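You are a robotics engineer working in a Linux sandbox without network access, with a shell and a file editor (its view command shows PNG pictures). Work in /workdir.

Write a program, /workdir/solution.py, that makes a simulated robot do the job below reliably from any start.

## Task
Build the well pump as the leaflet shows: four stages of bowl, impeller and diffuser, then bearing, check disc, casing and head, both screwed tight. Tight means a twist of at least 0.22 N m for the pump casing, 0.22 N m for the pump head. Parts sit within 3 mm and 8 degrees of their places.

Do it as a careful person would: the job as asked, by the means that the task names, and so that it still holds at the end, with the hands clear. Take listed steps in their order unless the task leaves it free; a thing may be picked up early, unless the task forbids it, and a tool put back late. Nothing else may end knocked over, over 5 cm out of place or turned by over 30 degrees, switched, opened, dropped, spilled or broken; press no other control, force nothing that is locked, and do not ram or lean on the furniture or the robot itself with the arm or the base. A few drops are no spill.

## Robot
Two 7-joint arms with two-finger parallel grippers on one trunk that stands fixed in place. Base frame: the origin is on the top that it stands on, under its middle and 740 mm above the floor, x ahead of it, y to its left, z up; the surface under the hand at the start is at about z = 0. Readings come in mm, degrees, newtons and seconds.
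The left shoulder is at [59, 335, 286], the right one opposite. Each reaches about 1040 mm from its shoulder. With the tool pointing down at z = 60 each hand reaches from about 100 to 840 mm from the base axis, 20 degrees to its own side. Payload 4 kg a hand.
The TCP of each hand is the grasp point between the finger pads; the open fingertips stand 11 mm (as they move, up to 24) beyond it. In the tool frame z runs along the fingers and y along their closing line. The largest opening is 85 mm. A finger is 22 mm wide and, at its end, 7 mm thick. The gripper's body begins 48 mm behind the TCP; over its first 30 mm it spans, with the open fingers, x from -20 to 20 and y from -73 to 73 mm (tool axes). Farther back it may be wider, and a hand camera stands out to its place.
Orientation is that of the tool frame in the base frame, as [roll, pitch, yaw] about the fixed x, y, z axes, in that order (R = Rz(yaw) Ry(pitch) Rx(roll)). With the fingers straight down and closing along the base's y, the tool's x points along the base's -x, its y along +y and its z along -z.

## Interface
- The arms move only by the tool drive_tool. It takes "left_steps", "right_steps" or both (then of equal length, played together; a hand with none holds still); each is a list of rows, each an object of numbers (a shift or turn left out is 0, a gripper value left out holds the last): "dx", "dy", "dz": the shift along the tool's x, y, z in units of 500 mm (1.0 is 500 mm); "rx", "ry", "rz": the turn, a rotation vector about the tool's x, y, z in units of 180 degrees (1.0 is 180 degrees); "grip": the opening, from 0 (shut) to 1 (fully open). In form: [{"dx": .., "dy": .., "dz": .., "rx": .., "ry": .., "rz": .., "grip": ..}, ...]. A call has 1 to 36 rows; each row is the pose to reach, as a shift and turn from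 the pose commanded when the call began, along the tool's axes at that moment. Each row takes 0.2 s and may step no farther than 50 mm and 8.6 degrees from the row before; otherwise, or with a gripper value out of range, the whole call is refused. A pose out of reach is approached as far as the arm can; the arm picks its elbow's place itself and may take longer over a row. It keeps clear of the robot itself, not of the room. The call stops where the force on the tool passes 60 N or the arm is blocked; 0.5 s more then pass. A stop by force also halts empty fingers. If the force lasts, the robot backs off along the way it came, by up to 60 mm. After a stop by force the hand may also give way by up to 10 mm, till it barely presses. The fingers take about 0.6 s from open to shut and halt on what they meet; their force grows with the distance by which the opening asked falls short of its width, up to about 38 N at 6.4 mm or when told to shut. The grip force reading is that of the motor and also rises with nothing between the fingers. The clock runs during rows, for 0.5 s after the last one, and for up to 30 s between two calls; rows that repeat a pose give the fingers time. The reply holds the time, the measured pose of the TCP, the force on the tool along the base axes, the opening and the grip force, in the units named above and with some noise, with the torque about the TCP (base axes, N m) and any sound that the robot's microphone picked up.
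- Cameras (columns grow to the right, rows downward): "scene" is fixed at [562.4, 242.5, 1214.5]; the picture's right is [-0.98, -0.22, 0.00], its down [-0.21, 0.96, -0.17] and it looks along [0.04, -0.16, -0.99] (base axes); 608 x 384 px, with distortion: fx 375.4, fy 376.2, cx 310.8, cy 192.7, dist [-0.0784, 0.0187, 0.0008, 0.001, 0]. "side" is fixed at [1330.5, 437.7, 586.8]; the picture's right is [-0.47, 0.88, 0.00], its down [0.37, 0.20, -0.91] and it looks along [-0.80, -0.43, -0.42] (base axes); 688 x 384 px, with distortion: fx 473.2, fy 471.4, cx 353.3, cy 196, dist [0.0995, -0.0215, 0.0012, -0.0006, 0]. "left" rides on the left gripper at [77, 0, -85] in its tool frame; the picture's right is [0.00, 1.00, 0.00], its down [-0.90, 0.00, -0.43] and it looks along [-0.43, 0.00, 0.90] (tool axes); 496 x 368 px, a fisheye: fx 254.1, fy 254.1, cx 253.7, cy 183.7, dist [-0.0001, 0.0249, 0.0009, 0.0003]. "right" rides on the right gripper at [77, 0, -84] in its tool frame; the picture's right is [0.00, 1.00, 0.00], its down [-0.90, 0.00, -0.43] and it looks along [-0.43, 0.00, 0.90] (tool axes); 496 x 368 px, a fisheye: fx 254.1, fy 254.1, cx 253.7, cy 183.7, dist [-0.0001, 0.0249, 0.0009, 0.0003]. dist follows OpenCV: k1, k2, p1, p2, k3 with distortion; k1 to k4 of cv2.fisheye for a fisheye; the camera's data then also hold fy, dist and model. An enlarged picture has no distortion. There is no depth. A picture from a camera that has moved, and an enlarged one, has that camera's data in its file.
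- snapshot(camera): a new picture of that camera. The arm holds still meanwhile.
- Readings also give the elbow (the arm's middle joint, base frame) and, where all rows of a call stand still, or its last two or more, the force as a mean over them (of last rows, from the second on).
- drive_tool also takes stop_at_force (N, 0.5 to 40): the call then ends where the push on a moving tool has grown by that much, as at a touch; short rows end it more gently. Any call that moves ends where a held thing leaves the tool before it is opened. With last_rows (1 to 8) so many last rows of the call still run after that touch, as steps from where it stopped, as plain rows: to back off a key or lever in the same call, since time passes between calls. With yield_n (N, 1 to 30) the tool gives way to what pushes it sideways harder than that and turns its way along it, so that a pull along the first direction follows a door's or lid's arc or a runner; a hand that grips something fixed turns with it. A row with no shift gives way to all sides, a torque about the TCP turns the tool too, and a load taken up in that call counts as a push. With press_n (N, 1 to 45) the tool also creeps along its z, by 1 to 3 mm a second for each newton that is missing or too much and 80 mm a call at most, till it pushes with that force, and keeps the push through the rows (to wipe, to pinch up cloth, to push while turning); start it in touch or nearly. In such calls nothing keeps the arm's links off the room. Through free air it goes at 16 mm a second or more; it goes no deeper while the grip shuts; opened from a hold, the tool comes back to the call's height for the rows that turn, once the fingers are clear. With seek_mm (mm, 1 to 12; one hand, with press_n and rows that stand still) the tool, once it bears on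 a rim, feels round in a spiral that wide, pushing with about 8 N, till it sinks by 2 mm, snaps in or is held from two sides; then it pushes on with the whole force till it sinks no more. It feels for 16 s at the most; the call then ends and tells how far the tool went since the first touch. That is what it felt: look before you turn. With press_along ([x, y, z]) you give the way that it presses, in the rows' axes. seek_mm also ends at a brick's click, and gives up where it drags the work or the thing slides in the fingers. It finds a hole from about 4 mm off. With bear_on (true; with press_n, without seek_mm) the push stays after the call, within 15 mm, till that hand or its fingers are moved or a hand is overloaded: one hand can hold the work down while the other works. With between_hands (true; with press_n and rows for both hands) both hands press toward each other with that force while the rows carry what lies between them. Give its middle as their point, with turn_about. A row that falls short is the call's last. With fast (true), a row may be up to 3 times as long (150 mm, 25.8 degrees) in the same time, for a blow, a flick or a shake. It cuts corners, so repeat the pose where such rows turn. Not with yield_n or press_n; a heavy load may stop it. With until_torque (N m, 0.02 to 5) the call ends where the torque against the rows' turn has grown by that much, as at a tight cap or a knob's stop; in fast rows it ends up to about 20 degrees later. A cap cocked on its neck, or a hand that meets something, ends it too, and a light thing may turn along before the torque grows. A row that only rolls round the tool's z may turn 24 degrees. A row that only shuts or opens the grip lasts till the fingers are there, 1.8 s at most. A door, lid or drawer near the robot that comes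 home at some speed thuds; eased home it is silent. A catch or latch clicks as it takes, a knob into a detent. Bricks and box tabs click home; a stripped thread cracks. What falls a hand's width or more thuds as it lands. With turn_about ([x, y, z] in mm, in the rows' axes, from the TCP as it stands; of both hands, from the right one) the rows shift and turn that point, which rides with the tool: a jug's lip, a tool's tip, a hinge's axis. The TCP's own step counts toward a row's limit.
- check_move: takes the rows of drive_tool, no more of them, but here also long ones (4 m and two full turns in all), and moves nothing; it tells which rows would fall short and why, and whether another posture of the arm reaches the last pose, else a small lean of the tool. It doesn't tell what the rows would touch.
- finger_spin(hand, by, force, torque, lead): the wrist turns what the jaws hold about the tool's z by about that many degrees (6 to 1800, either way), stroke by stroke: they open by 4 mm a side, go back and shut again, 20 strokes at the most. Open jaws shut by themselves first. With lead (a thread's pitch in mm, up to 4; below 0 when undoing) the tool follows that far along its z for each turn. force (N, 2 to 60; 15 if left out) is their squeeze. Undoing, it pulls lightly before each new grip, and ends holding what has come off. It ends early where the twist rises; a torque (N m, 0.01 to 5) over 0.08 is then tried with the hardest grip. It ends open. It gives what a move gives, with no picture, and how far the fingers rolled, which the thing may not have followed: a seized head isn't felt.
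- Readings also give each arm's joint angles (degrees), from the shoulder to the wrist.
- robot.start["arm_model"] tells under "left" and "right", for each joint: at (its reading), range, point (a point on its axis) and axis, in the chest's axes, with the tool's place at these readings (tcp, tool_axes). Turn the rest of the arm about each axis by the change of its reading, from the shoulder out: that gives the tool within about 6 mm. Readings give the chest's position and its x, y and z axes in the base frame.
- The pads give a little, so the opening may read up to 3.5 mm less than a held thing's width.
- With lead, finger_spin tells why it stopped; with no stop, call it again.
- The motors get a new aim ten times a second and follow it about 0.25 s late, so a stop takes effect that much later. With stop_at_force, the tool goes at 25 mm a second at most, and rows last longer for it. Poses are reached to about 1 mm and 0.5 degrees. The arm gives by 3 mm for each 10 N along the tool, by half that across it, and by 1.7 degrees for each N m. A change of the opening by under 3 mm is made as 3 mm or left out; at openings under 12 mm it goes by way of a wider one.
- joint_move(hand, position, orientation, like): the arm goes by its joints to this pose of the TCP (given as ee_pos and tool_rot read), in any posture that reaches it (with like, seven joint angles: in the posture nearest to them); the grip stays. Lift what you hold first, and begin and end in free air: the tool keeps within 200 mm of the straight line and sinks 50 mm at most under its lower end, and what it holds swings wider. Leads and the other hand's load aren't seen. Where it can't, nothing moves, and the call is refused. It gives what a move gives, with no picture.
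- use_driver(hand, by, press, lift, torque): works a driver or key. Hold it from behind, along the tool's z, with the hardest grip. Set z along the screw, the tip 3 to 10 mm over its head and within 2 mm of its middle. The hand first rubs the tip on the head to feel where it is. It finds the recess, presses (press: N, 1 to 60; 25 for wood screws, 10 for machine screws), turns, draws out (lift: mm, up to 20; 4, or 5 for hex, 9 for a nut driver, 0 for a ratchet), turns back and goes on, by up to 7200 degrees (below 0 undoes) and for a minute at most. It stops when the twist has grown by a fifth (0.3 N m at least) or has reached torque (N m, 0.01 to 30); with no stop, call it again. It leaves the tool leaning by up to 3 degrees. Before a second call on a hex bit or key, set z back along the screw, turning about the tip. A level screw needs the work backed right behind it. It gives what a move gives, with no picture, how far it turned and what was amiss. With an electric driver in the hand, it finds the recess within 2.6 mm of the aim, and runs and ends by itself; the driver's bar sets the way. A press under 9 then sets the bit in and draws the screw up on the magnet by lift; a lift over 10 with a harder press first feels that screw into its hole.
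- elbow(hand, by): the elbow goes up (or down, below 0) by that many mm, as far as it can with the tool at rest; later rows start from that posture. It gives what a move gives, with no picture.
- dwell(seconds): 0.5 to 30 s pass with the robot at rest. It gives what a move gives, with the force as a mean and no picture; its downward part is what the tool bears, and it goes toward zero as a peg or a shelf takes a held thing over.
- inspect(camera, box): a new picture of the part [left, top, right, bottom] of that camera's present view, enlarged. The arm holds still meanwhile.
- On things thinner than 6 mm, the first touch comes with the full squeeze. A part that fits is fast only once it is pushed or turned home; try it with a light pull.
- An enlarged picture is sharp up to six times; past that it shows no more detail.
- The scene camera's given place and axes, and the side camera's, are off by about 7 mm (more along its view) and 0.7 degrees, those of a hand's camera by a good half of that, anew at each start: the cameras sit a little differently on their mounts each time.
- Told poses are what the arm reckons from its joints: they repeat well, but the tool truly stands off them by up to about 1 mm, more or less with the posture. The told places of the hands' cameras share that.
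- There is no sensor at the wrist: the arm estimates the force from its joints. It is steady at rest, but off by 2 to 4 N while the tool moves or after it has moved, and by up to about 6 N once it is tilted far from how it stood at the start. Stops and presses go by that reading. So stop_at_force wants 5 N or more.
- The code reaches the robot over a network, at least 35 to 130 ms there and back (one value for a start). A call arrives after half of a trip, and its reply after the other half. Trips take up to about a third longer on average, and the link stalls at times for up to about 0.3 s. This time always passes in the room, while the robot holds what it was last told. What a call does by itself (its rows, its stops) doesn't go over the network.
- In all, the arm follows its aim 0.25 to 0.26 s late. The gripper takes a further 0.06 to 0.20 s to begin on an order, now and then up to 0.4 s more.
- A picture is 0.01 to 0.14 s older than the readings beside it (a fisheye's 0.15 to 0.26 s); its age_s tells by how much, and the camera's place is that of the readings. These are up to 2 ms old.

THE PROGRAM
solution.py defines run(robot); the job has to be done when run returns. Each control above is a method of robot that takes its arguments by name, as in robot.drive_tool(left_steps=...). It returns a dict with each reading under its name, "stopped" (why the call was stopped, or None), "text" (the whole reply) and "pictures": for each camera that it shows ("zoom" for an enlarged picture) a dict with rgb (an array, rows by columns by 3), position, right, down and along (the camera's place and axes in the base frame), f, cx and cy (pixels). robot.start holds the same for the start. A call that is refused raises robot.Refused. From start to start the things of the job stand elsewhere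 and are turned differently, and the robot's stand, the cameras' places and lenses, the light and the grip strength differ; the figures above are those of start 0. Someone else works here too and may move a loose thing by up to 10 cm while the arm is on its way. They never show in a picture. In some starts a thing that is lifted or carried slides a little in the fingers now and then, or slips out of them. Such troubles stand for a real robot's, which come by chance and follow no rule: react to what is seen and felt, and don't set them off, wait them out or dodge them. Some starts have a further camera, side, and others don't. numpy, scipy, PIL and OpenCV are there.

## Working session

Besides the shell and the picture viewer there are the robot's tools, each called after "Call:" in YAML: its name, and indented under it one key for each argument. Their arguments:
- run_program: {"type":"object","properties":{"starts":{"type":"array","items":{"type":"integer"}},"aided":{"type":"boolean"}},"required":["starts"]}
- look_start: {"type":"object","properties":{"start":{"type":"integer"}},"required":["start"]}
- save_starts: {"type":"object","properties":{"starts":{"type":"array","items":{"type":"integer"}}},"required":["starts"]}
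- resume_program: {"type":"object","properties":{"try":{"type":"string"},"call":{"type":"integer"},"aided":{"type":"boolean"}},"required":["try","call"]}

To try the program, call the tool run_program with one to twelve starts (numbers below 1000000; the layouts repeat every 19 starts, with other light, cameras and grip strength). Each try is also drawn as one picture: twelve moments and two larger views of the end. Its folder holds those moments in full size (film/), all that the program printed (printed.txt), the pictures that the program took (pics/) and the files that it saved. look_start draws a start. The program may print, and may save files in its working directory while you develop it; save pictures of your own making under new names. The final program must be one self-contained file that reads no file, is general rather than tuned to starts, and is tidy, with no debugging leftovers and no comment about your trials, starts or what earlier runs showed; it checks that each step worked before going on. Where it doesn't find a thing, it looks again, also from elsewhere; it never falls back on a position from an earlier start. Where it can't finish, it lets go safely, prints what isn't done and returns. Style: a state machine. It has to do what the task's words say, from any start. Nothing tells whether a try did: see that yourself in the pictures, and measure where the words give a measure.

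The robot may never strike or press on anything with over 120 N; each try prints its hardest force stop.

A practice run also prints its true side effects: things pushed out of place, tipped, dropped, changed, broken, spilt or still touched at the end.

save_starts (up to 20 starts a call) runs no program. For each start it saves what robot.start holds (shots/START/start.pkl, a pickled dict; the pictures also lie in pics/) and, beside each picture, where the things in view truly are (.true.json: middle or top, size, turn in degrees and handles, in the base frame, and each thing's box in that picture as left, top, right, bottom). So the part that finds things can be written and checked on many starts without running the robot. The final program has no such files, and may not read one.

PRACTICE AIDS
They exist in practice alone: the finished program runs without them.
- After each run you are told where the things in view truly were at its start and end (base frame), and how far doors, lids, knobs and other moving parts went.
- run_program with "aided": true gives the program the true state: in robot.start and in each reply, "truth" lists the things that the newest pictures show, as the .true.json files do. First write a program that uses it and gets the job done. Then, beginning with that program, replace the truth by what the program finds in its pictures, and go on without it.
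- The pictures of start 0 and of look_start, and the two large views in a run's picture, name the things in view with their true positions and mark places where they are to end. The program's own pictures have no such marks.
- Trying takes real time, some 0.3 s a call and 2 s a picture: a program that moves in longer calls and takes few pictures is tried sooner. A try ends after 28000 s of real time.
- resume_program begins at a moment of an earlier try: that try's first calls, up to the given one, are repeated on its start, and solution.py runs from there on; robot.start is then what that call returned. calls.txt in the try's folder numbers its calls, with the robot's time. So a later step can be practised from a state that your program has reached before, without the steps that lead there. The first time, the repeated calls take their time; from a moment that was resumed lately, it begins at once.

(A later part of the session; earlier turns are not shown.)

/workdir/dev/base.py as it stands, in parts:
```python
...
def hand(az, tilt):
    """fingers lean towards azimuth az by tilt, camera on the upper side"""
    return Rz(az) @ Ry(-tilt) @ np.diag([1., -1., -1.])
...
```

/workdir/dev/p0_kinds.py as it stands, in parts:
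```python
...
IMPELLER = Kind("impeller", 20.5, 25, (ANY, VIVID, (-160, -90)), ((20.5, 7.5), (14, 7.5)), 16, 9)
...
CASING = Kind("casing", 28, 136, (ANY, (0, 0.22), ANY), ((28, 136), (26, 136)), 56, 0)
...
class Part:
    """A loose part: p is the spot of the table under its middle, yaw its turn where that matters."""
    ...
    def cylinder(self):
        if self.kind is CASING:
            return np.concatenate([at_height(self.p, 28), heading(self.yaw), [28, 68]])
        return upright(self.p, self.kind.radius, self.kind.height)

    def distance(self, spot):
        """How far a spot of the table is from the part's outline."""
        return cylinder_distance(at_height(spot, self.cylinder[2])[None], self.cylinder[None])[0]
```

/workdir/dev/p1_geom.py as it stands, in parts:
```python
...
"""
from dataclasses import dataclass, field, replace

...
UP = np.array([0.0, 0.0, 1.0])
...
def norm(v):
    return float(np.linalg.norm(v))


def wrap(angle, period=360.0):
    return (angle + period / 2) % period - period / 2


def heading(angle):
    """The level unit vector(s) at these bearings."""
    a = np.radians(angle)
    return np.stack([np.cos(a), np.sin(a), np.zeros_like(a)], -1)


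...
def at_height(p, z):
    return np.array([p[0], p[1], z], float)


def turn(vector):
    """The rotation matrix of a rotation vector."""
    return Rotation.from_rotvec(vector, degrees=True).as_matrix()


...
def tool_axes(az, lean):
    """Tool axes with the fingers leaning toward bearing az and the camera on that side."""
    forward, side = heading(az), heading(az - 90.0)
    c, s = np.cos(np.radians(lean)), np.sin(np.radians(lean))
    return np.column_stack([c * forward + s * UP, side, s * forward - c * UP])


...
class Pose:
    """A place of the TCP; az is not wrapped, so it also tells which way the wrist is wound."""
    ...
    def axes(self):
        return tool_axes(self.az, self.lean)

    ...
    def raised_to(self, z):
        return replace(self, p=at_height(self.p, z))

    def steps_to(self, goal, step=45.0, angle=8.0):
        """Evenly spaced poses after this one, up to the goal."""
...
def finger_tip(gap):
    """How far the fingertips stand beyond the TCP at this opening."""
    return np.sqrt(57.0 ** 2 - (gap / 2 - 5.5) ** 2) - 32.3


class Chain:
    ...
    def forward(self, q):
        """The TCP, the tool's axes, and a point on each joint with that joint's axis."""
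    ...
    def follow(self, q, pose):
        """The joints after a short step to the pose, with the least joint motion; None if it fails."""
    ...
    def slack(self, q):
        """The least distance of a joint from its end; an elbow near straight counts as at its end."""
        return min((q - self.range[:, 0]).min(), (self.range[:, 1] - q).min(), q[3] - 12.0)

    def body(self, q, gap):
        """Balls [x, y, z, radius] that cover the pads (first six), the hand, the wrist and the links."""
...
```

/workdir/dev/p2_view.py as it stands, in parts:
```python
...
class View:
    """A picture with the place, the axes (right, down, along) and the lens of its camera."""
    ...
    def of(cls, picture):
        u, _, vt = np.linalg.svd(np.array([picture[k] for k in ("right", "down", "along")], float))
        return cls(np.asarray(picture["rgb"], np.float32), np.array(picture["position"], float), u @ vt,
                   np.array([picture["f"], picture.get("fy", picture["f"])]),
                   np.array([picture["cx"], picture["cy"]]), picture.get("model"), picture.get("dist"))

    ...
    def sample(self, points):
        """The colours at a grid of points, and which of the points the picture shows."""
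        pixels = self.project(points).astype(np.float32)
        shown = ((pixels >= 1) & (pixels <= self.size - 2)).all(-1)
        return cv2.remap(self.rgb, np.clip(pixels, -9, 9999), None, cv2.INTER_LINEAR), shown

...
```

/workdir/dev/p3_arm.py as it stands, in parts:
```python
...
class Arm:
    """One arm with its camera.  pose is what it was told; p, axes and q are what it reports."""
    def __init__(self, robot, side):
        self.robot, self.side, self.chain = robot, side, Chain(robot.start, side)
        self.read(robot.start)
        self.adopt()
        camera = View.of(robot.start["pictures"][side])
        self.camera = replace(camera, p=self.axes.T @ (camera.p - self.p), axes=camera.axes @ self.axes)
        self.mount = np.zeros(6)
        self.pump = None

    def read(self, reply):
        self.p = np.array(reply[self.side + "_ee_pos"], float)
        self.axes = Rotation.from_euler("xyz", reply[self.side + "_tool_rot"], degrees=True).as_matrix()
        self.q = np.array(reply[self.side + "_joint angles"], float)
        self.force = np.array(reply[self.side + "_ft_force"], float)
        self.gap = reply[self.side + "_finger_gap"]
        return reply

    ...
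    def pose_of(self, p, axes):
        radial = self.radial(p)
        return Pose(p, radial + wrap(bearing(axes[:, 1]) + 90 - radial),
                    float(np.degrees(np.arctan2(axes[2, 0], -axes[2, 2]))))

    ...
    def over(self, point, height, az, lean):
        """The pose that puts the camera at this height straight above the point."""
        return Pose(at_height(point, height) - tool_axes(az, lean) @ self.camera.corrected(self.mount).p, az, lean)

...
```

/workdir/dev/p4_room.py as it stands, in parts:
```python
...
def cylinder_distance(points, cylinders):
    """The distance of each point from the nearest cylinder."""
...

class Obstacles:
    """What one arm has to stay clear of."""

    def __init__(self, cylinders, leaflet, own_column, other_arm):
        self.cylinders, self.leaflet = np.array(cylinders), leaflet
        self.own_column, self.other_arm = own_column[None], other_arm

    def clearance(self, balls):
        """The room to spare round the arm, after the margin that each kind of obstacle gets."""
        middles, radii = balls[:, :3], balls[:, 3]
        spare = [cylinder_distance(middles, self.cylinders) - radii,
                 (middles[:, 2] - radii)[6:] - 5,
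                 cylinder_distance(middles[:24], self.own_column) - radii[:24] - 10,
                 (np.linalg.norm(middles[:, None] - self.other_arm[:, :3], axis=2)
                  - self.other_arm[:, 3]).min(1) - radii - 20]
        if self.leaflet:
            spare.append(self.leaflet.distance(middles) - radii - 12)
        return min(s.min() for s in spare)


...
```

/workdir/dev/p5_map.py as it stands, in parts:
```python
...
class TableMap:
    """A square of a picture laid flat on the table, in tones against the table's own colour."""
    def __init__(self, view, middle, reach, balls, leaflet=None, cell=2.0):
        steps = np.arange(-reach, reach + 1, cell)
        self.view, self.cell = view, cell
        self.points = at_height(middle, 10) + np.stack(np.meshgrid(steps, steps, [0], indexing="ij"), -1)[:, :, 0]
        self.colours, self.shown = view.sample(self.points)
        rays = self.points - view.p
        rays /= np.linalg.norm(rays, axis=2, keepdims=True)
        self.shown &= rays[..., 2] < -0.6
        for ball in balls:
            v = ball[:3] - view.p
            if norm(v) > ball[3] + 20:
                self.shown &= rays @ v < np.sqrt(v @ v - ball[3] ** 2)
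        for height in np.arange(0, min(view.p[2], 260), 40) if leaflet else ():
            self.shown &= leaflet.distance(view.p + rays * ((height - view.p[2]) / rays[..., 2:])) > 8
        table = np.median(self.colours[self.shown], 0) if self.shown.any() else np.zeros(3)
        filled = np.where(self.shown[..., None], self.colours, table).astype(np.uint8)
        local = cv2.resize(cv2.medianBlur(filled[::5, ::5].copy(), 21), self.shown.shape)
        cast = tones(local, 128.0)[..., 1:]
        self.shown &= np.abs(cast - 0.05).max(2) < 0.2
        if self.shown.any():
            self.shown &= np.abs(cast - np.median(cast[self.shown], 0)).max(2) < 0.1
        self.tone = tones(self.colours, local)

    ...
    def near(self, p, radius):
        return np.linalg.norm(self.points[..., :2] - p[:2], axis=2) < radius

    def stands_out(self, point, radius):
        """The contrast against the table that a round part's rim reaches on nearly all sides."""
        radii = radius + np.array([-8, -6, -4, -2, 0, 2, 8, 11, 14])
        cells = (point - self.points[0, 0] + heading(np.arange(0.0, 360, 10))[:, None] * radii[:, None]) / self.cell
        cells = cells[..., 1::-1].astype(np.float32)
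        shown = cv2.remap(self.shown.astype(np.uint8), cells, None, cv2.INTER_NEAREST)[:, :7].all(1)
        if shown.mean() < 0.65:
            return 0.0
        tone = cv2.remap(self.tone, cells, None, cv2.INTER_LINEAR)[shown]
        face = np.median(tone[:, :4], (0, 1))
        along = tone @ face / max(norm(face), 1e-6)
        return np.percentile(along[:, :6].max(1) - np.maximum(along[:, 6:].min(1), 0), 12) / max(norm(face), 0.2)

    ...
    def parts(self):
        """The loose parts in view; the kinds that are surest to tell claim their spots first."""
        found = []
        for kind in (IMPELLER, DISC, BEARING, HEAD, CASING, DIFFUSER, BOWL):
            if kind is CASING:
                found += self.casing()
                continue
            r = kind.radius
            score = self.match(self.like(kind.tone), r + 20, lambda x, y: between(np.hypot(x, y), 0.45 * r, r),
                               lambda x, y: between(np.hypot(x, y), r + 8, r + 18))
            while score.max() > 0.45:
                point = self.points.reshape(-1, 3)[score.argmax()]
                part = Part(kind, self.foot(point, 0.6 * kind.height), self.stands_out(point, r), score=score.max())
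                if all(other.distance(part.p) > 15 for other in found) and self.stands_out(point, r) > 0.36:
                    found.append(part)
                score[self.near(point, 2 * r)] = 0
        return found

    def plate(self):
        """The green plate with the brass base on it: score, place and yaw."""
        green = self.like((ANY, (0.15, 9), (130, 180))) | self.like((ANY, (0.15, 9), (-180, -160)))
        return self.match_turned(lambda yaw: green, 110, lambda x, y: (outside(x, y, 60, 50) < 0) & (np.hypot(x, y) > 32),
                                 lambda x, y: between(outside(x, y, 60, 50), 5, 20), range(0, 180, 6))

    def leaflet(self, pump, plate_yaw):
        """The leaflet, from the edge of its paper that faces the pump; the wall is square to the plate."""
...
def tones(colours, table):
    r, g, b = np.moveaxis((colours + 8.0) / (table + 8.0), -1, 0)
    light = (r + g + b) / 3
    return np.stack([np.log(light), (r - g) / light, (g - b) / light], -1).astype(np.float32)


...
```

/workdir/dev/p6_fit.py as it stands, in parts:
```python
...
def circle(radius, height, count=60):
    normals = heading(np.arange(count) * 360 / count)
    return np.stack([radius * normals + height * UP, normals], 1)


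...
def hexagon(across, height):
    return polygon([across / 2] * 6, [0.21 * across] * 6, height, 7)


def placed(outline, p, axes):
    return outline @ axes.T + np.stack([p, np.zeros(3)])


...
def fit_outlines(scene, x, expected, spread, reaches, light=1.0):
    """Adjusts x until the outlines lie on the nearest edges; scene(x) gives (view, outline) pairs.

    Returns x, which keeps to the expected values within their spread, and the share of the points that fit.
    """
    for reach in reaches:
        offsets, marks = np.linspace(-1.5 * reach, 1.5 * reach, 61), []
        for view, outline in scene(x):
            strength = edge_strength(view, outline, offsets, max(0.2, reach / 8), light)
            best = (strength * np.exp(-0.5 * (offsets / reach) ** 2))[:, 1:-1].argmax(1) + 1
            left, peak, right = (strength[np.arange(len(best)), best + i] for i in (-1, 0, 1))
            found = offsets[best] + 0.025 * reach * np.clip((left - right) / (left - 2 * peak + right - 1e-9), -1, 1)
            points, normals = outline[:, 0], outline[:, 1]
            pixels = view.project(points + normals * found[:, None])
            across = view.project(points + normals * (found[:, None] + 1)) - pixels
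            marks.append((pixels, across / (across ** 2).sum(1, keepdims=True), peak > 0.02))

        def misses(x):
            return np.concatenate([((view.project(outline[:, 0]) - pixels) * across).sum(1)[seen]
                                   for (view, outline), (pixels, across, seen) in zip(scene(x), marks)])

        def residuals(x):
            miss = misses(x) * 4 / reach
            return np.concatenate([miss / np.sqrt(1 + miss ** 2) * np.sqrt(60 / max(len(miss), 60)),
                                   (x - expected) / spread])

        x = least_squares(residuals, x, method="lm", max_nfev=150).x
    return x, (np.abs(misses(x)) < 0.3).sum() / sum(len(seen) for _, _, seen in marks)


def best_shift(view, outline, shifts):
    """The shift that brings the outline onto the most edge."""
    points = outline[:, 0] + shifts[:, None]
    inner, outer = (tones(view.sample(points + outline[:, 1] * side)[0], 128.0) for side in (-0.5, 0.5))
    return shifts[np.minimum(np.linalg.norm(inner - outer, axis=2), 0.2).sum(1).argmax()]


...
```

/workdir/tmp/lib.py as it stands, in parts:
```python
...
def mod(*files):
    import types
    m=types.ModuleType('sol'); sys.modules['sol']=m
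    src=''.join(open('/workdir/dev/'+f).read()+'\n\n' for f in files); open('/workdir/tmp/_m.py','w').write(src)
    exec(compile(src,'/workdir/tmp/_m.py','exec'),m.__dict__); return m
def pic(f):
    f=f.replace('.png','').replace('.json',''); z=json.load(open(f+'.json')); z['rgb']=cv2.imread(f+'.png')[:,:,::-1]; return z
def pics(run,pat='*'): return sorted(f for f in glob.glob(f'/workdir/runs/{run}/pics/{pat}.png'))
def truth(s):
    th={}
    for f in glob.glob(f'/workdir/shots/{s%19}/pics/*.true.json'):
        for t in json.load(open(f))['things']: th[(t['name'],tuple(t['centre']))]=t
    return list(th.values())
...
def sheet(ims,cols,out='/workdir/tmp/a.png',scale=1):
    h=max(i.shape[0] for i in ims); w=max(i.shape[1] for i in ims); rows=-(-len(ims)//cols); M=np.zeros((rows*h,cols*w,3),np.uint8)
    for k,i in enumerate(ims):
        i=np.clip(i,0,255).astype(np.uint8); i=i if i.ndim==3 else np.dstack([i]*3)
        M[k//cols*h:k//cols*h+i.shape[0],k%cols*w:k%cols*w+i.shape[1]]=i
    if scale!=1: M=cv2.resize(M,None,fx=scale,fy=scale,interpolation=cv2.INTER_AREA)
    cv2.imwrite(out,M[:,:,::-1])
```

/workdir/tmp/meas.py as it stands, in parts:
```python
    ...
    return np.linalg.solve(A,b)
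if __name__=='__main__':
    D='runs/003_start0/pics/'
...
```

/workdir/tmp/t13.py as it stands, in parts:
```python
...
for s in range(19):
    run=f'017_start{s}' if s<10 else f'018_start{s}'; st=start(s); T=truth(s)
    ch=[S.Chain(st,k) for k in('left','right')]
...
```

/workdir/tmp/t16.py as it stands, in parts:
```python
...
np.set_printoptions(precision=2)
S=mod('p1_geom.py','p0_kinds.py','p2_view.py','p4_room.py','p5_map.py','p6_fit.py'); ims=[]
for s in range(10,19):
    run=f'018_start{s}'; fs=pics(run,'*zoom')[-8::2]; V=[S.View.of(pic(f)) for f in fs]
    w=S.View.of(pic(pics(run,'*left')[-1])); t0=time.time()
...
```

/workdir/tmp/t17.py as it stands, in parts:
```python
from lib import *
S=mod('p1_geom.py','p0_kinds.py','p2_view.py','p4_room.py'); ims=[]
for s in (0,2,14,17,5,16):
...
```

View /workdir/tmp/a.png

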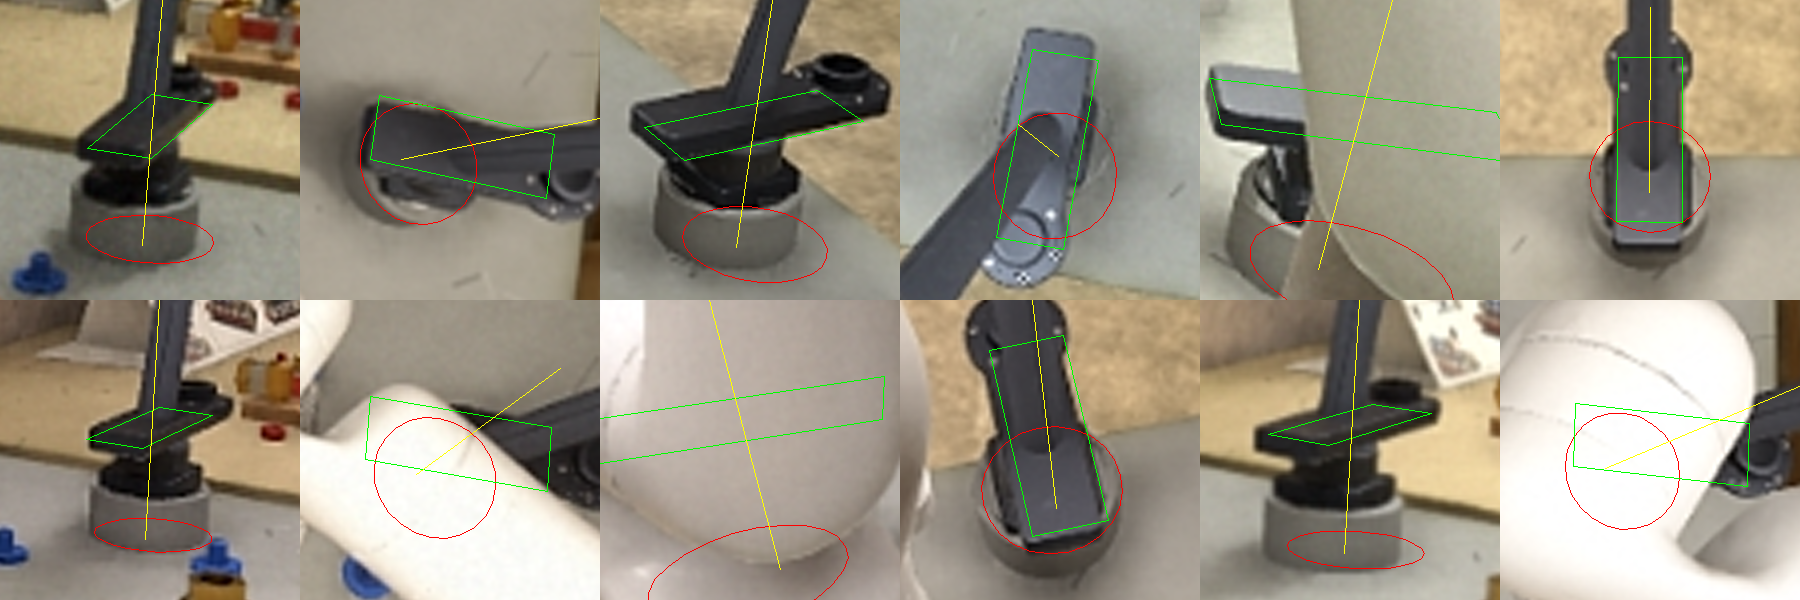

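```bash
cd /workdir; python3 - <<'E'
s=open('dev/p6_fit.py').read()
a=s.index('def best_shift'); b=s.index('PLATE = ')
s=s[:a]+'''def best_of(view, outlines, width=0.5):
    """Which of the outlines lies on the most edge."""
    inner, outer = (tones(view.sample(outlines[:, :, 0] + outlines[:, :, 1] * side)[0], 128.0)
                    for side in (-width, width))
    return np.minimum(np.linalg.norm(inner - outer, axis=2), 0.2).sum(1).argmax()


def grid(step, *reaches):
    """Shifts that fill a box; each reach is a vector from its middle to one of its faces."""
    shares = np.meshgrid(*[np.linspace(-1, 1, 2 * int(np.ceil(norm(reach) / step)) + 1) for reach in reaches])
    return np.stack(shares, -1).reshape(-1, len(reaches)) @ np.array(reaches, float)


def shifted(outline, shifts):
    return outline + np.stack([shifts, 0 * shifts], 1)[:, None]


def fit_round(view, kind, p, axes, shifts, spread):
    """A round part near the given frame, tried at the shifts: its place, its axes and the share that fits.

    spread tells how far it may be off along its three axes, and tilted about the first two.
    """
    outline = np.vstack([circle(*edge) for edge in kind.circles])
    first = shifts[best_of(view, shifted(placed(outline, p, axes), shifts))] @ axes

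    def frame(x):
        return p + axes @ x[:3], axes @ turn([x[3], x[4], 0])

    x, share = fit_outlines(lambda x: [(view, placed(outline, *frame(x)))], np.append(first, [0, 0]),
                            np.zeros(5), np.array(spread), (1.2, 0.8, 0.6))
    return *frame(x), share


def fit_bore(view, p, axes):
    """How the impeller's hexagonal bore is turned in its frame."""
    twists = np.arange(-30, 30, 0.5)
    bore = hexagon(BORE, IMPELLER.height)
    return twists[best_of(view, np.array([placed(bore, p, axes @ turn(t * UP)) for t in twists]), 0.3)]


def fit_lying_casing(view, part):
    """The lying casing as seen from above: its spot, its yaw and the share that fits."""
    arc = np.radians(np.linspace(-65, 65, 20))
    ends = [((68 * s, 28 * np.sin(a), 28 + 28 * np.cos(a)), (s, 0, 0)) for s in (1, -1) for a in arc]
    sides = [((x, 27.9 * s, 31), (0, s, 0)) for s in (1, -1) for x in np.linspace(-62, 62, 20)]
    outline = np.array(ends + sides)
    shifts = grid(2.0, 26 * heading(part.yaw), 14 * heading(part.yaw + 90))
    tries = np.array([(*(part.p + shift)[:2], part.yaw + t) for t in range(-8, 9, 2) for shift in shifts])
    outlines = np.vstack([shifted(placed(outline, part.p, turn((part.yaw + t) * UP)), shifts) for t in range(-8, 9, 2)])
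    x = tries[best_of(view, outlines, 1.2)]
    x, share = fit_outlines(lambda x: [(view, placed(outline, at_height(x, 0), turn(x[2] * UP)))], x, x,
                            np.full(3, 5.0), (2.5, 1.5))
    return at_height(x, 0), x[2], share


BORE = 8.6
'''+s[b:]
s=s.replace("(np.abs(misses(x)) < 0.3).sum()","(np.abs(misses(x)) < reach / 2).sum()")
open('dev/p6_fit.py','w').write(s)

s=open('dev/p4_room.py').read()
s=s[:s.index('class Obstacles')].rstrip()+'\n'
open('dev/p4_room.py','w').write(s)
s=open('dev/p5_map.py').read()
s=s.replace("0.6 * kind.height), self.stands_out(point, r), score=score.max())","0.6 * kind.height), score=score.max())")
s=s.replace("self.shown &= rays[..., 2] < -0.6","self.shown &= rays[..., 2] < -0.68")
s=s.replace('''    def stands_out(self''','''    def bare(self, part):
        """Whether the map shows nothing but table where the part was."""
        spot = self.near(part.p, part.cylinder[6:].max() + 5)
        if spot.sum() < 50 or self.shown[spot].mean() < 0.95:
            return False
        tone = self.tone[self.near(part.p, part.kind.radius + 5)]
        return np.percentile(np.abs(tone - np.median(tone, 0)).max(1), 92) < 0.07 and abs(tone[:, 0].mean()) < 0.3

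    def stands_out(self''')
open('dev/p5_map.py','w').write(s)
E
cat > dev/p7_plan.py <<'E'
# ---------------------------------------------------------------- what is known, and what can be done

PARKED = np.array([0.0, -30.0, 0.0, 122.0, 0.0, 63.0, 0.0])
MAST = [upright((0, 0), 52, 90), upright((-20, 0), 40, 900), np.array([-12, 0, 100, 1, 0, 0, 31, 95])]
SHAFT_TOP = 175.0
CARRY = 228.0   # the height of a carried part's underside
HOVER = 120.0   # the height of the TCP for the last look at a part


@dataclass(frozen=True)
class Hold:
    """How a part sits in the hand.

    offset is the middle of its underside in the tool frame, lean the tool's lean at which it
    stands upright, and twist the turn of its bore against the tool's az.
    """
    kind: Kind
    offset: np.ndarray
    lean: float
    twist: float = 0.0

    @classmethod
    def on(cls, kind, lean):
        if kind is CASING:
            return cls(kind, 5 * UP - kind.height / 2 * tool_axes(0, lean)[2], lean)
        c, s, _ = heading(lean)
        tip = finger_tip(kind.width)
        tcp = np.array([11 * c - tip * s - 3, 0, 11 * s + tip * c + kind.hold])
        return cls(kind, -tcp @ tool_axes(0, lean), lean)

    @property
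    def opening(self):
        return min(self.kind.width + 22, 85)

    def upright(self, spot, height, az):
        """The hand's pose with the part upright, its underside at this height over the spot."""
        return Pose(at_height(spot, height) - tool_axes(az, self.lean) @ self.offset, az, self.lean)

    def on_table(self, spot, az):
        """The hand's pose with the part at rest on the table; the casing lies, its upper end toward az."""
        if self.kind is not CASING:
            return self.upright(spot, 0, az)
        underside = at_height(spot, CASING.radius) - CASING.height / 2 * heading(az)
        return Pose(underside - tool_axes(az, self.lean - 90) @ self.offset, az, self.lean - 90)

    def aloft(self, pose):
        return pose.raised_to(self.upright(pose.p, CARRY, 0).p[2])

    def frame(self, arm):
        """Where the part is now, and its axes."""
        return arm.p + arm.axes @ self.offset, arm.axes @ tool_axes(0, self.lean).T


@dataclass(frozen=True)
class Stance:
    """An arm in a pose and posture, real or thought of; room is the least clearance on the way there."""
    arm: Arm
    pose: Pose
    q: np.ndarray
    room: float = np.inf

    @classmethod
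    def now(cls, arm):
        return cls(arm, arm.pose, arm.q)

    @classmethod
    def parked(cls, arm):
        return cls(arm, arm.pose_of(*arm.chain.forward(PARKED)[:2]), PARKED)


class Room:
    """What is known of the table and the things on it."""

    def __init__(self, arms):
        self.arms, self.pump, self.leaflet, self.parts, self.built = arms, None, None, [], 63.0

    def fixtures(self, pump_top=None):
        """Cylinders round the mast and the pump; the pump may be cut off at a height."""
        if self.pump is None:
            return MAST
        stack = [upright(self.pump, 28, self.built), upright(self.pump, 8, max(self.built, SHAFT_TOP))]
        return MAST + [upright(self.pump, 76, 11), upright(self.pump, 38, 25)] + (
            [upright(self.pump, 28, pump_top)] if pump_top else stack)

    def screens(self):
        """Balls round all that hides the table."""
        balls = [arm.chain.body(arm.q, arm.gap) for arm in self.arms]
        balls += [[(*arm.chain.shoulder[:2], z, 62) for z in range(10, 290, 40)] for arm in self.arms]
        balls.append([(0, 0, 20, 58), (0, 0, 60, 50), (-50, 0, 100, 40), (0, 0, 100, 40), (50, 0, 100, 40)])
        if self.pump is not None:
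            balls.append([(*self.pump[:2], z, 36 if z < self.built else 12) for z in range(15, 200, 15)])
        return np.vstack(balls)

    def notice(self, view, middle, reach):
        """Brings the list of loose parts up to date with a picture; returns those that it shows."""
        table = TableMap(view, middle, reach, self.screens(), self.leaflet)
        table.shown &= table.points[..., 0] > -20
        seen = [part for part in table.parts() if norm(part.p - self.pump) > 45]
        self.parts = seen + [old for old in self.parts if not table.bare(old) and all(
            new.distance(old.p) > (25 if new.kind is old.kind else 0) for new in seen)]
        return seen

    def rehearse(self, stance, route, without=None, pump_top=None):
        """Runs a route of (pose, opening) in thought, the other arm parked: the stance at its end, or None."""
        arm, start, q, room = stance.arm, stance.pose, stance.q, stance.room
        other = next(a for a in self.arms if a is not arm).chain
        cylinders = np.array(self.fixtures(pump_top) + [upright(other.shoulder, 55, 340)]
                             + [part.cylinder for part in self.parts if part is not without])
        column, other_arm = upright(arm.chain.shoulder, 60, 340)[None], other.body(PARKED, 85)
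        for goal, gap in route:
            for pose in start.steps_to(goal, 30.0, 8.0):
                q = arm.chain.follow(q, pose)
                if q is None:
                    return None
                balls = arm.chain.body(q, gap)
                middles, radii = balls[:, :3], balls[:, 3]
                spare = [cylinder_distance(middles, cylinders) - radii, (middles[:, 2] - radii)[6:] + 3,
                         cylinder_distance(middles[:24], column) - radii[:24], [arm.chain.slack(q) - 2],
                         (np.linalg.norm(middles[:, None] - other_arm[:, :3], axis=2) - other_arm[:, 3]).min(1)
                         - radii - 20]
                if self.leaflet:
                    spare.append(self.leaflet.distance(middles) - radii - 12)
                room = min(room, *map(np.min, spare))
                if room < 0:
                    return None
            start = goal
        return Stance(arm, start, q, room)


@dataclass(frozen=True)
class Pick:
    """A way to take a part from the table."""
    arm: Arm
    part: Part
    hold: Hold
    az: float

    @property
    def grasp(self):
        return self.hold.on_table(self.part.p, self.az)

    @property
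    def lookout(self):
        if self.part.kind is CASING:
            return self.arm.over(self.part.p, 320, self.az, 20)
        return self.grasp.raised_to(HOVER)

    def approach(self, start):
        """The way from the start to where the camera sees the part."""
        if norm((start.p - self.lookout.p)[:2]) < 40 and start.p[2] < CARRY and abs(start.az - self.az) < 10:
            return [self.lookout]
        return [self.hold.aloft(start), self.hold.aloft(self.lookout), self.lookout]

    def descent(self):
        return [self.grasp.raised_to(HOVER), self.grasp]


def first_good(options, enough=7.0, tries=12):
    """Of (stance, value) options in order of preference: the first with enough room, else the roomiest."""
    found = []
    for stance, value in options:
        if stance and stance.room >= enough:
            return stance, value
        found += [(stance, value)] if stance else []
        if len(found) >= tries:
            break
    return max(found, key=lambda option: option[0].room, default=(None, None))


def plan_dock(room, stance, hold, seat):
    """The az at which to lower the held part onto the pump, with the stance after it."""
    arm = stance.arm
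    radial = arm.radial(room.pump)
    if hold.kind is IMPELLER:
        choices = radial + wrap(arm.shaft_yaw - hold.twist - radial, 60) + np.arange(-120, 121, 60)
    else:
        choices = radial + np.arange(-120, 121, 20)

    def option(az):
        above = room.rehearse(stance, [(hold.upright(room.pump, CARRY, az), hold.kind.width)])
        down = [(hold.upright(room.pump, seat - 5, az), hold.opening)]
        return above and room.rehearse(above, down, pump_top=seat - 20), az

    return first_good(map(option, sorted(choices, key=lambda az: abs(az - radial) + 0.3 * abs(az - stance.pose.az))))


def plan_pick(room, stances, parts, onward, leans, upper_end=None):
    """The handiest way to take one of the parts from which onward(stance, hold) finds a way on."""
    picks = []
    for stance, part, lean in product(stances, parts, leans):
        radial = stance.arm.radial(part.p)
        azs = radial + np.arange(-165, 166, 15)
        if part.kind is CASING:
            azs = [radial + wrap(az - radial) for az in (part.yaw, part.yaw + 180)
                   if upper_end is None or abs(wrap(az - upper_end)) < 90]
        for az in azs:
            cost = (abs(az - radial) / 30 + abs(lean - leans[0]) / 5 + 3 * stances.index(stance)
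                    + abs(norm((part.p - stance.arm.chain.shoulder)[:2]) - 480) / 100 + 12 * (1 - min(part.score, 0.7))
                    + sum(6 if abs(az - tried) < 20 else 2 for spot, tried in room.failures if part.distance(spot) < 0))
            picks.append((cost, stance, Pick(stance.arm, part, Hold.on(part.kind, lean), az)))

    def option(stance, pick):
        route = [(pose, pick.hold.opening) for pose in pick.approach(stance.pose) + pick.descent()]
        lifted = room.rehearse(stance, route + [(pick.hold.aloft(pick.grasp), pick.part.kind.width)], pick.part)
        return lifted and onward(lifted, pick), pick

    return first_good(option(stance, pick) for _, stance, pick in sorted(picks, key=lambda pick: pick[0]))
E
sed -i 's/^from dataclasses import dataclass, field, replace/from dataclasses import dataclass, replace\nfrom itertools import product/' dev/p1_geom.py
sed -i 's/        self.pump = None$/        self.pump = self.shaft_yaw = None/' dev/p3_arm.py
sed -i 's/        self.arms, self.pump, self.leaflet, self.parts, self.built = arms, None, None, \[\], 63.0/&\n        self.failures = []/' dev/p7_plan.py
cd tmp; cat > t18.py <<'E'
from lib import *
import time
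S=mod('p1_geom.py','p0_kinds.py','p2_view.py','p3_arm.py','p4_room.py','p5_map.py','p6_fit.py','p7_plan.py')
STEPS=[(k,b+25*i) for i in range(4) for k,b in((S.BOWL,63),(S.IMPELLER,67),(S.DIFFUSER,74))]+[(S.BEARING,163),(S.DISC,175),(S.CASING,61),(S.HEAD,189)]
K=[S.BOWL,S.IMPELLER,S.DIFFUSER,S.BEARING,S.DISC,S.CASING,S.HEAD]
class R: pass
def setup(s):
    run=f'017_start{s}' if s<10 else f'018_start{s}'; r=R(); r.start=start(s); arms=[S.Arm(r,k) for k in('left','right')]
    for a in arms: st=S.Stance.parked(a); a.q,a.pose=st.q,st.pose; a.shaft_yaw=90
    room=S.Room(arms); v=S.View.of(pic(pics(run,'*scene')[-1])); M=S.TableMap(v,[450,0],660,room.screens(),cell=4.); _,p,y=M.plate(); room.leaflet=M.leaflet(p,y)[1]
    P=np.array([(485,5,0),(345,-65,0),(345,-15,0),(295,-15,0),(345,35,0),(345,135,0),(295,-65,0)],float); room.pump=P[np.linalg.norm(P-p,axis=1).argmin()]; room.leaflet.foot+=room.pump-S.at_height(p,0)
    room.parts=[S.Part(next(k for k in K if k.name in u['name']),S.at_height(u['centre'],0),u['yaw'],1) for u in truth(s)]
    return arms,room
if __name__=='__main__':
  for s in map(int,sys.argv[1:]):
    arms,room=setup(s); cur=S.Stance.parked(arms[0]); out=[]; t0=time.time()
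    for kind,seat in STEPS:
        other=S.Stance.parked(next(a for a in arms if a is not cur.arm)); parts=[p for p in room.parts if p.kind is kind]
        on=lambda st,pick:S.plan_dock(room,st,pick.hold,seat)[0]
        st,pick=S.plan_pick(room,[cur,other],parts,on,(30,38,46,22) if kind is not S.CASING else (60,70,80,90))
        if not st: out.append(f'NONE:{kind.name}{parts[0].p[:2]}'); room.parts.remove(parts[0]); continue
        out.append(f'{pick.arm.side[0]}{pick.az-pick.arm.radial(pick.part.p):.0f}/{pick.hold.lean}/{st.pose.az-pick.arm.radial(room.pump):.0f}'+(f'({st.room:.0f})' if st.room<7 else '')); room.parts.remove(pick.part); room.built=seat+kind.height
        up=pick.hold.aloft(st.pose); cur=room.rehearse(st,[(up,70)],pump_top=10) or S.Stance.parked(pick.arm); cur=S.replace(cur,room=np.inf)
    print(s,*out,round(time.time()-t0),'s')
E
python3 t18.py $(seq 0 9) > o1.txt & python3 t18.py $(seq 10 18) > o2.txt; wait; cat o1.txt o2.txt
```

```text
0 l0/30/0(3) l0/30/7 l0/30/0 l-15/30/0 l15/30/7 l0/30/0 l0/30/0 l-75/30/7 l0/30/0 l0/38/20 l-75/30/7 l0/30/0 l-45/30/0 l-45/30/0 r-34/80/-60 l0/22/0(4) 6 s
1 l0/30/0(3) l30/30/24 l0/22/0 l-45/30/0 l15/46/-36 l-45/30/-20 l-135/30/-20(4) r75/30/47(4) l-45/30/0(3) r60/30/0(3) r-135/30/-73 r15/46/60 r105/30/20 r45/30/0 r-6/80/40(1) r75/30/20(1) 18 s
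2 l-15/30/0(3) l0/30/-31 l-15/30/0 l0/30/0 l-15/30/-31 l-45/30/0 l-45/22/0(4) l-15/30/-31 l90/30/0 r0/22/0(2) r-105/30/-78 l-165/30/0(2) l-30/46/-40 l-15/30/0 r-63/60/60 r60/30/20 10 s
3 l0/22/0(3) l0/30/-44 l0/30/40 l-75/30/-40 l0/30/-44 l0/30/40 l105/30/20(5) l-75/30/-44(6) l-60/30/-20 l-120/30/-20 l-135/30/16(5) l75/30/0 r-105/22/0(3) r60/30/0 NONE:casing[ 633. -207.] r-90/22/0(5) 14 s
4 l0/30/20(3) l0/30/26 l0/30/40 l0/30/20 l0/30/26 l-60/30/-20 r0/22/0(3) r45/30/37 r0/30/40 l120/30/-40(2) l-75/30/-34 r0/22/0(3) r135/38/40 r90/30/0 l-54/80/-80(7) r-90/30/0(4) 17 s
5 l0/30/0(3) l-15/30/-36 l0/30/0 l-15/30/0(3) l60/30/24 l45/30/0 l60/30/0 r0/22/-13(4) r0/30/40 r60/46/60 r90/30/47 r75/30/20 r0/30/-20 r0/30/0 NONE:casing[ 565. -193.] r150/30/0(1) 9 s
6 l-15/30/20(3) l0/30/-44 l0/30/40 l-15/22/0 l0/30/-44 l-60/30/-40 l-90/30/-40 l0/30/16 l-75/30/-20 l-105/30/-20 r-105/30/38(4) l135/22/0(3) l0/30/0 l-15/30/0 r33/80/80 r45/30/0 10 s
7 l0/30/20(3) l-15/30/-34 l-15/30/40 l0/30/20 l0/30/26 l105/30/20 l-45/30/20 l105/30/26 l-120/30/-20 r30/22/0(3) r120/30/97 l-165/30/0(2) l0/30/0 r-30/22/0(4) r-12/70/60 r45/30/0 15 s
8 l-45/30/20(3) l0/30/-44 l0/30/40 l-75/30/40 l0/30/-44 l0/30/40 r0/22/0(3) r-15/30/-22 r0/30/0 r15/38/0 l-60/22/16(4) l-90/30/-20 l-75/38/-40 l-15/30/-20 r-82/60/-60 r-60/30/0 9 s
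9 l0/30/20(3) l0/30/-44 l-45/30/-40 l-45/30/-40 l-30/30/-44 l-30/22/0 l-105/30/-20 l15/30/16 l90/30/20 l-120/38/-40(3) r-15/22/-22(4) r30/30/0 r0/30/0 r135/30/0 r28/90/40 r45/30/0 12 s
10 l0/30/0(3) l0/30/20 l-15/30/0 l0/30/0 l-90/30/-40 l-45/30/0 l-60/30/20 l-75/22/-40(7) l-90/30/-20(4) l-90/30/-20 r165/30/-18(4) r15/38/40 r0/30/0 r90/30/0 r-49/70/60 r60/30/0 10 s
11 l-90/30/0(3) l-15/30/-34 l-45/30/40 l-30/30/-20 l30/30/26 l45/30/20 l75/30/20 l135/22/26(5) l90/30/20 l135/30/40 r-45/22/-23(4) r30/30/20 r-135/30/-20 r90/30/0 r29/70/60 r30/30/0 11 s
12 l0/30/20(3) l0/30/-44 l-15/30/40 l45/30/40 l60/30/-44 l0/30/40 l-105/30/-20 l60/22/16(7) l-60/30/-20 l-105/30/0 r-75/30/-22(4) l-135/22/0(3) l-30/46/-40(5) l0/30/0 r34/80/60(6) r45/30/0 12 s
13 l0/30/0(3) l0/30/24 l0/30/0 l-45/30/0 r0/22/-13(4) r0/30/40 r30/38/60 r75/30/47 r0/30/40 l120/22/0(3) r-135/22/-13(4) r45/30/20 r-45/30/40 r60/22/0(1) r-122/80/80(3) r45/30/0 13 s
14 l0/30/0(3) l0/30/24 l0/30/0 l-30/30/0 l0/30/24 l-30/30/0 l-90/30/0 l30/30/24 l-45/30/0 l60/38/0 l0/30/24 l-105/30/0(5) l-60/30/0 l-60/30/0 r-34/80/60 r150/30/20 9 s
15 l-15/30/-60(3) l0/30/-56 l30/30/60 l30/22/40 l0/30/-56 l-75/30/-60 l-90/30/-60 r0/30/-28(4) l75/30/40(3) l-105/30/-40(4) r0/22/32(4) l-165/30/-40(2) l0/30/-60 l60/22/0 l13/70/-100 l0/30/-40 14 s
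16 l0/30/0(3) l0/30/7 l0/30/0 l-15/30/0 l0/30/7 l0/30/0 r0/30/0(3) r0/30/-8 r0/30/0 r0/46/0(6) r-30/30/-8 r0/46/0 r0/30/0 r-60/30/0 l-110/80/-60 l-150/30/0(3) 10 s
17 l0/30/0(3) l0/30/7 l0/30/0(3) l0/30/0 l-60/30/7 l0/30/0 l0/30/0 l-30/46/7 l0/30/0 r0/38/0(3) NONE:impeller[56. 87.] r0/30/0 r15/22/0 r0/30/0 l-18/90/-40(3) l-105/30/0 11 s
18 l0/30/0(3) l-15/30/-36 l0/30/-20 l-75/30/-20 l0/30/-36 l-15/30/0 l-90/30/0 l-60/46/-36 l-45/30/0 l-135/30/0(2) r-120/30/-13(4) r75/30/20 r-45/30/-20 r0/30/0 NONE:casing[ 223. -349.] r45/30/0 10 s
```

```bash
cd /workdir; python3 - <<'E'
s=open('dev/p7_plan.py').read()
s=s.replace("""        return pose.raised_to(self.upright(pose.p, CARRY, 0).p[2])""","""        \"\"\"The pose raised, if need be, until the part would clear the pump.\"\"\"
        return pose.raised_to(max(pose.p[2], self.upright(pose.p, CARRY, 0).p[2]))""")
open('dev/p7_plan.py','w').write(s)
E
cd tmp; python3 t18.py $(seq 0 9) > o1.txt & python3 t18.py $(seq 10 18) > o2.txt; wait; cat o1.txt o2.txt | python3 -c "
import sys,re
for l in sys.stdin:
    w=l.split(); print(w[0],[f'{i}:{x}' for i,x in enumerate(w) if '(' in x or 'NONE' in x],w[-2])"
cat > t19.py <<'E'
from t18 import *
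arms,room=setup(17); part=min(room.parts,key=lambda p:p.p[0]); room.parts=[p for p in room.parts if p.kind in(S.HEAD,S.CASING)]+[part]; print([(p.kind.name,p.p) for p in room.parts])
for a in arms:
  for lean in (10,22,30,46):
    out=[]
    for az in a.radial(part.p)+np.arange(-165,166,15):
        pk=S.Pick(a,part,S.Hold.on(part.kind,lean),az); st=S.Stance.parked(a); r=[(p,38) for p in pk.approach(st.pose)+pk.descent()]
        k=max(n for n in range(len(r)+1) if room.rehearse(st,r[:n],part)); out.append(str(k))
    print(a.side,lean,''.join(out))
E
python3 t19.py
```

```text
0 [] 2
1 [] 8
2 ['13:r120/46/60(0)'] 6
3 ['5:r75/30/38(7)'] 6
4 [] 5
5 [] 7
6 [] 4
7 ['8:l30/22/26(5)', '15:r-12/80/60(5)'] 10
8 [] 4
9 [] 10
10 [] 6
11 [] 7
12 ['15:l114/70/-100(5)'] 7
13 ['14:r75/30/0(3)'] 8
14 [] 7
15 ['13:r90/38/-60(6)'] 8
16 ['10:r0/46/0(6)'] 4
17 ['11:NONE:impeller[56.', '16:l-18/90/-40(3)'] 5
18 ['15:NONE:casing['] 3
[('casing', array([ 182., -191.,    0.])), ('head', array([192., 145.,   0.])), ('impeller', array([56., 87.,  0.]))]
left 10 24444441111222444111111
left 22 11244442222222221111111
left 30 11222442222222221111111
left 46 11111222111111221111111
right 10 11111111111111111111111
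right 22 11111111111111111111111
right 30 11111111111111111111111
right 46 11111111111111111111111
```

```bash
cd /workdir/tmp; cat > t19.py <<'E'
from t18 import *
def why(room,st,route,part):
    arm=st.arm; q=st.q; start=st.pose; other=next(a for a in room.arms if a is not arm).chain
    cyl=np.array(room.fixtures()+[S.upright(other.shoulder,55,340)]+[p.cylinder for p in room.parts if p is not part]); col=S.upright(arm.chain.shoulder,60,340)[None]; oa=other.body(S.PARKED,85); worst=(99,)
    for n,(goal,gap) in enumerate(route):
        for pose in start.steps_to(goal,30,8):
            q=arm.chain.follow(q,pose)
            if q is None: return f'reach@{n}'
            b=arm.chain.body(q,gap); m,r=b[:,:3],b[:,3]
            T={f'cyl{i}':S.cylinder_distance(m,cyl[i:i+1])-r for i in range(len(cyl))}; T.update(col=S.cylinder_distance(m[:24],col)-r[:24],slack=np.minimum(q-arm.chain.range[:,0],arm.chain.range[:,1]-q)-2,oa=(np.linalg.norm(m[:,None]-oa[:,:3],axis=2)-oa[:,3]).min(1)-r-20,leaf=room.leaflet.distance(m)-r-12)
            for k,v in T.items():
                if v.min()<worst[0]: worst=(round(v.min()),k,int(v.argmin()),n)
        start=goal
    return worst
if __name__=='__main__':
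  arms,room=setup(17); part=min(room.parts,key=lambda p:p.p[0]); room.parts=[p for p in room.parts if p.kind in(S.HEAD,S.CASING)]+[part]
  for a,azs in ((arms[0],(-135,-120,-105,-90,-75,-60,30,45,60,75)),(arms[1],(0,30,60,90,120))):
    for lean in (15,22,30):
      out=[]
      for az in azs:
        pk=S.Pick(a,part,S.Hold.on(part.kind,lean),a.radial(part.p)+az); st=S.Stance.parked(a); out.append((az,why(room,st,[(p,38) for p in pk.approach(st.pose)+pk.descent()],part)))
      print(a.side,lean,*out)
E
python3 t19.py; cat > t20.py <<'E'
from lib import *
v=pic(pics('018_start17','*zoom')[1]); sheet([v['rgb'],start(17)['pictures']['side']['rgb']],2)
E
python3 t20.py
```

```text
left 15 (-135, (-14, 'cyl2', 11, 4)) (-120, (-19, 'cyl2', 11, 4)) (-105, (-20, 'cyl2', 11, 4)) (-90, (-18, 'cyl2', 11, 4)) (-75, (-12, 'cyl2', 11, 4)) (-60, (-5, 'slack', 3, 4)) (30, (-13, 'slack', 3, 4)) (45, (-9, 'slack', 3, 4)) (60, (-11, 'cyl0', 10, 4)) (75, (-11, 'cyl2', 10, 4))
left 22 (-135, (-22, 'cyl2', 11, 4)) (-120, (-25, 'cyl2', 11, 4)) (-105, (-24, 'cyl2', 11, 4)) (-90, (-18, 'cyl2', 11, 4)) (-75, (-6, 'slack', 6, 4)) (-60, (-16, 'slack', 6, 4)) (30, (-19, 'slack', 3, 4)) (45, (-12, 'slack', 3, 4)) (60, (-12, 'cyl0', 10, 4)) (75, (-13, 'cyl0', 10, 4))
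left 30 (-135, (-70, 'cyl1', 26, 4)) (-120, (-42, 'cyl1', 26, 4)) (-105, (-25, 'cyl2', 11, 4)) (-90, (-17, 'slack', 6, 4)) (-75, (-19, 'slack', 6, 4)) (-60, (-24, 'slack', 6, 4)) (30, 'reach@2') (45, (-14, 'slack', 3, 4)) (60, (-10, 'cyl0', 10, 4)) (75, (-17, 'cyl0', 10, 4))
right 15 (0, (-18, 'cyl1', 21, 1)) (30, (-35, 'leaf', 26, 1)) (60, (-50, 'leaf', 26, 1)) (90, (-60, 'leaf', 26, 1)) (120, (-67, 'leaf', 26, 1))
right 22 (0, 'reach@4') (30, (-47, 'leaf', 26, 1)) (60, (-63, 'leaf', 26, 1)) (90, (-72, 'leaf', 26, 1)) (120, (-78, 'leaf', 26, 1))
right 30 (0, (-38, 'leaf', 26, 1)) (30, (-64, 'leaf', 26, 1)) (60, (-79, 'leaf', 26, 1)) (90, (-87, 'leaf', 26, 1)) (120, (-91, 'leaf', 26, 1))
```

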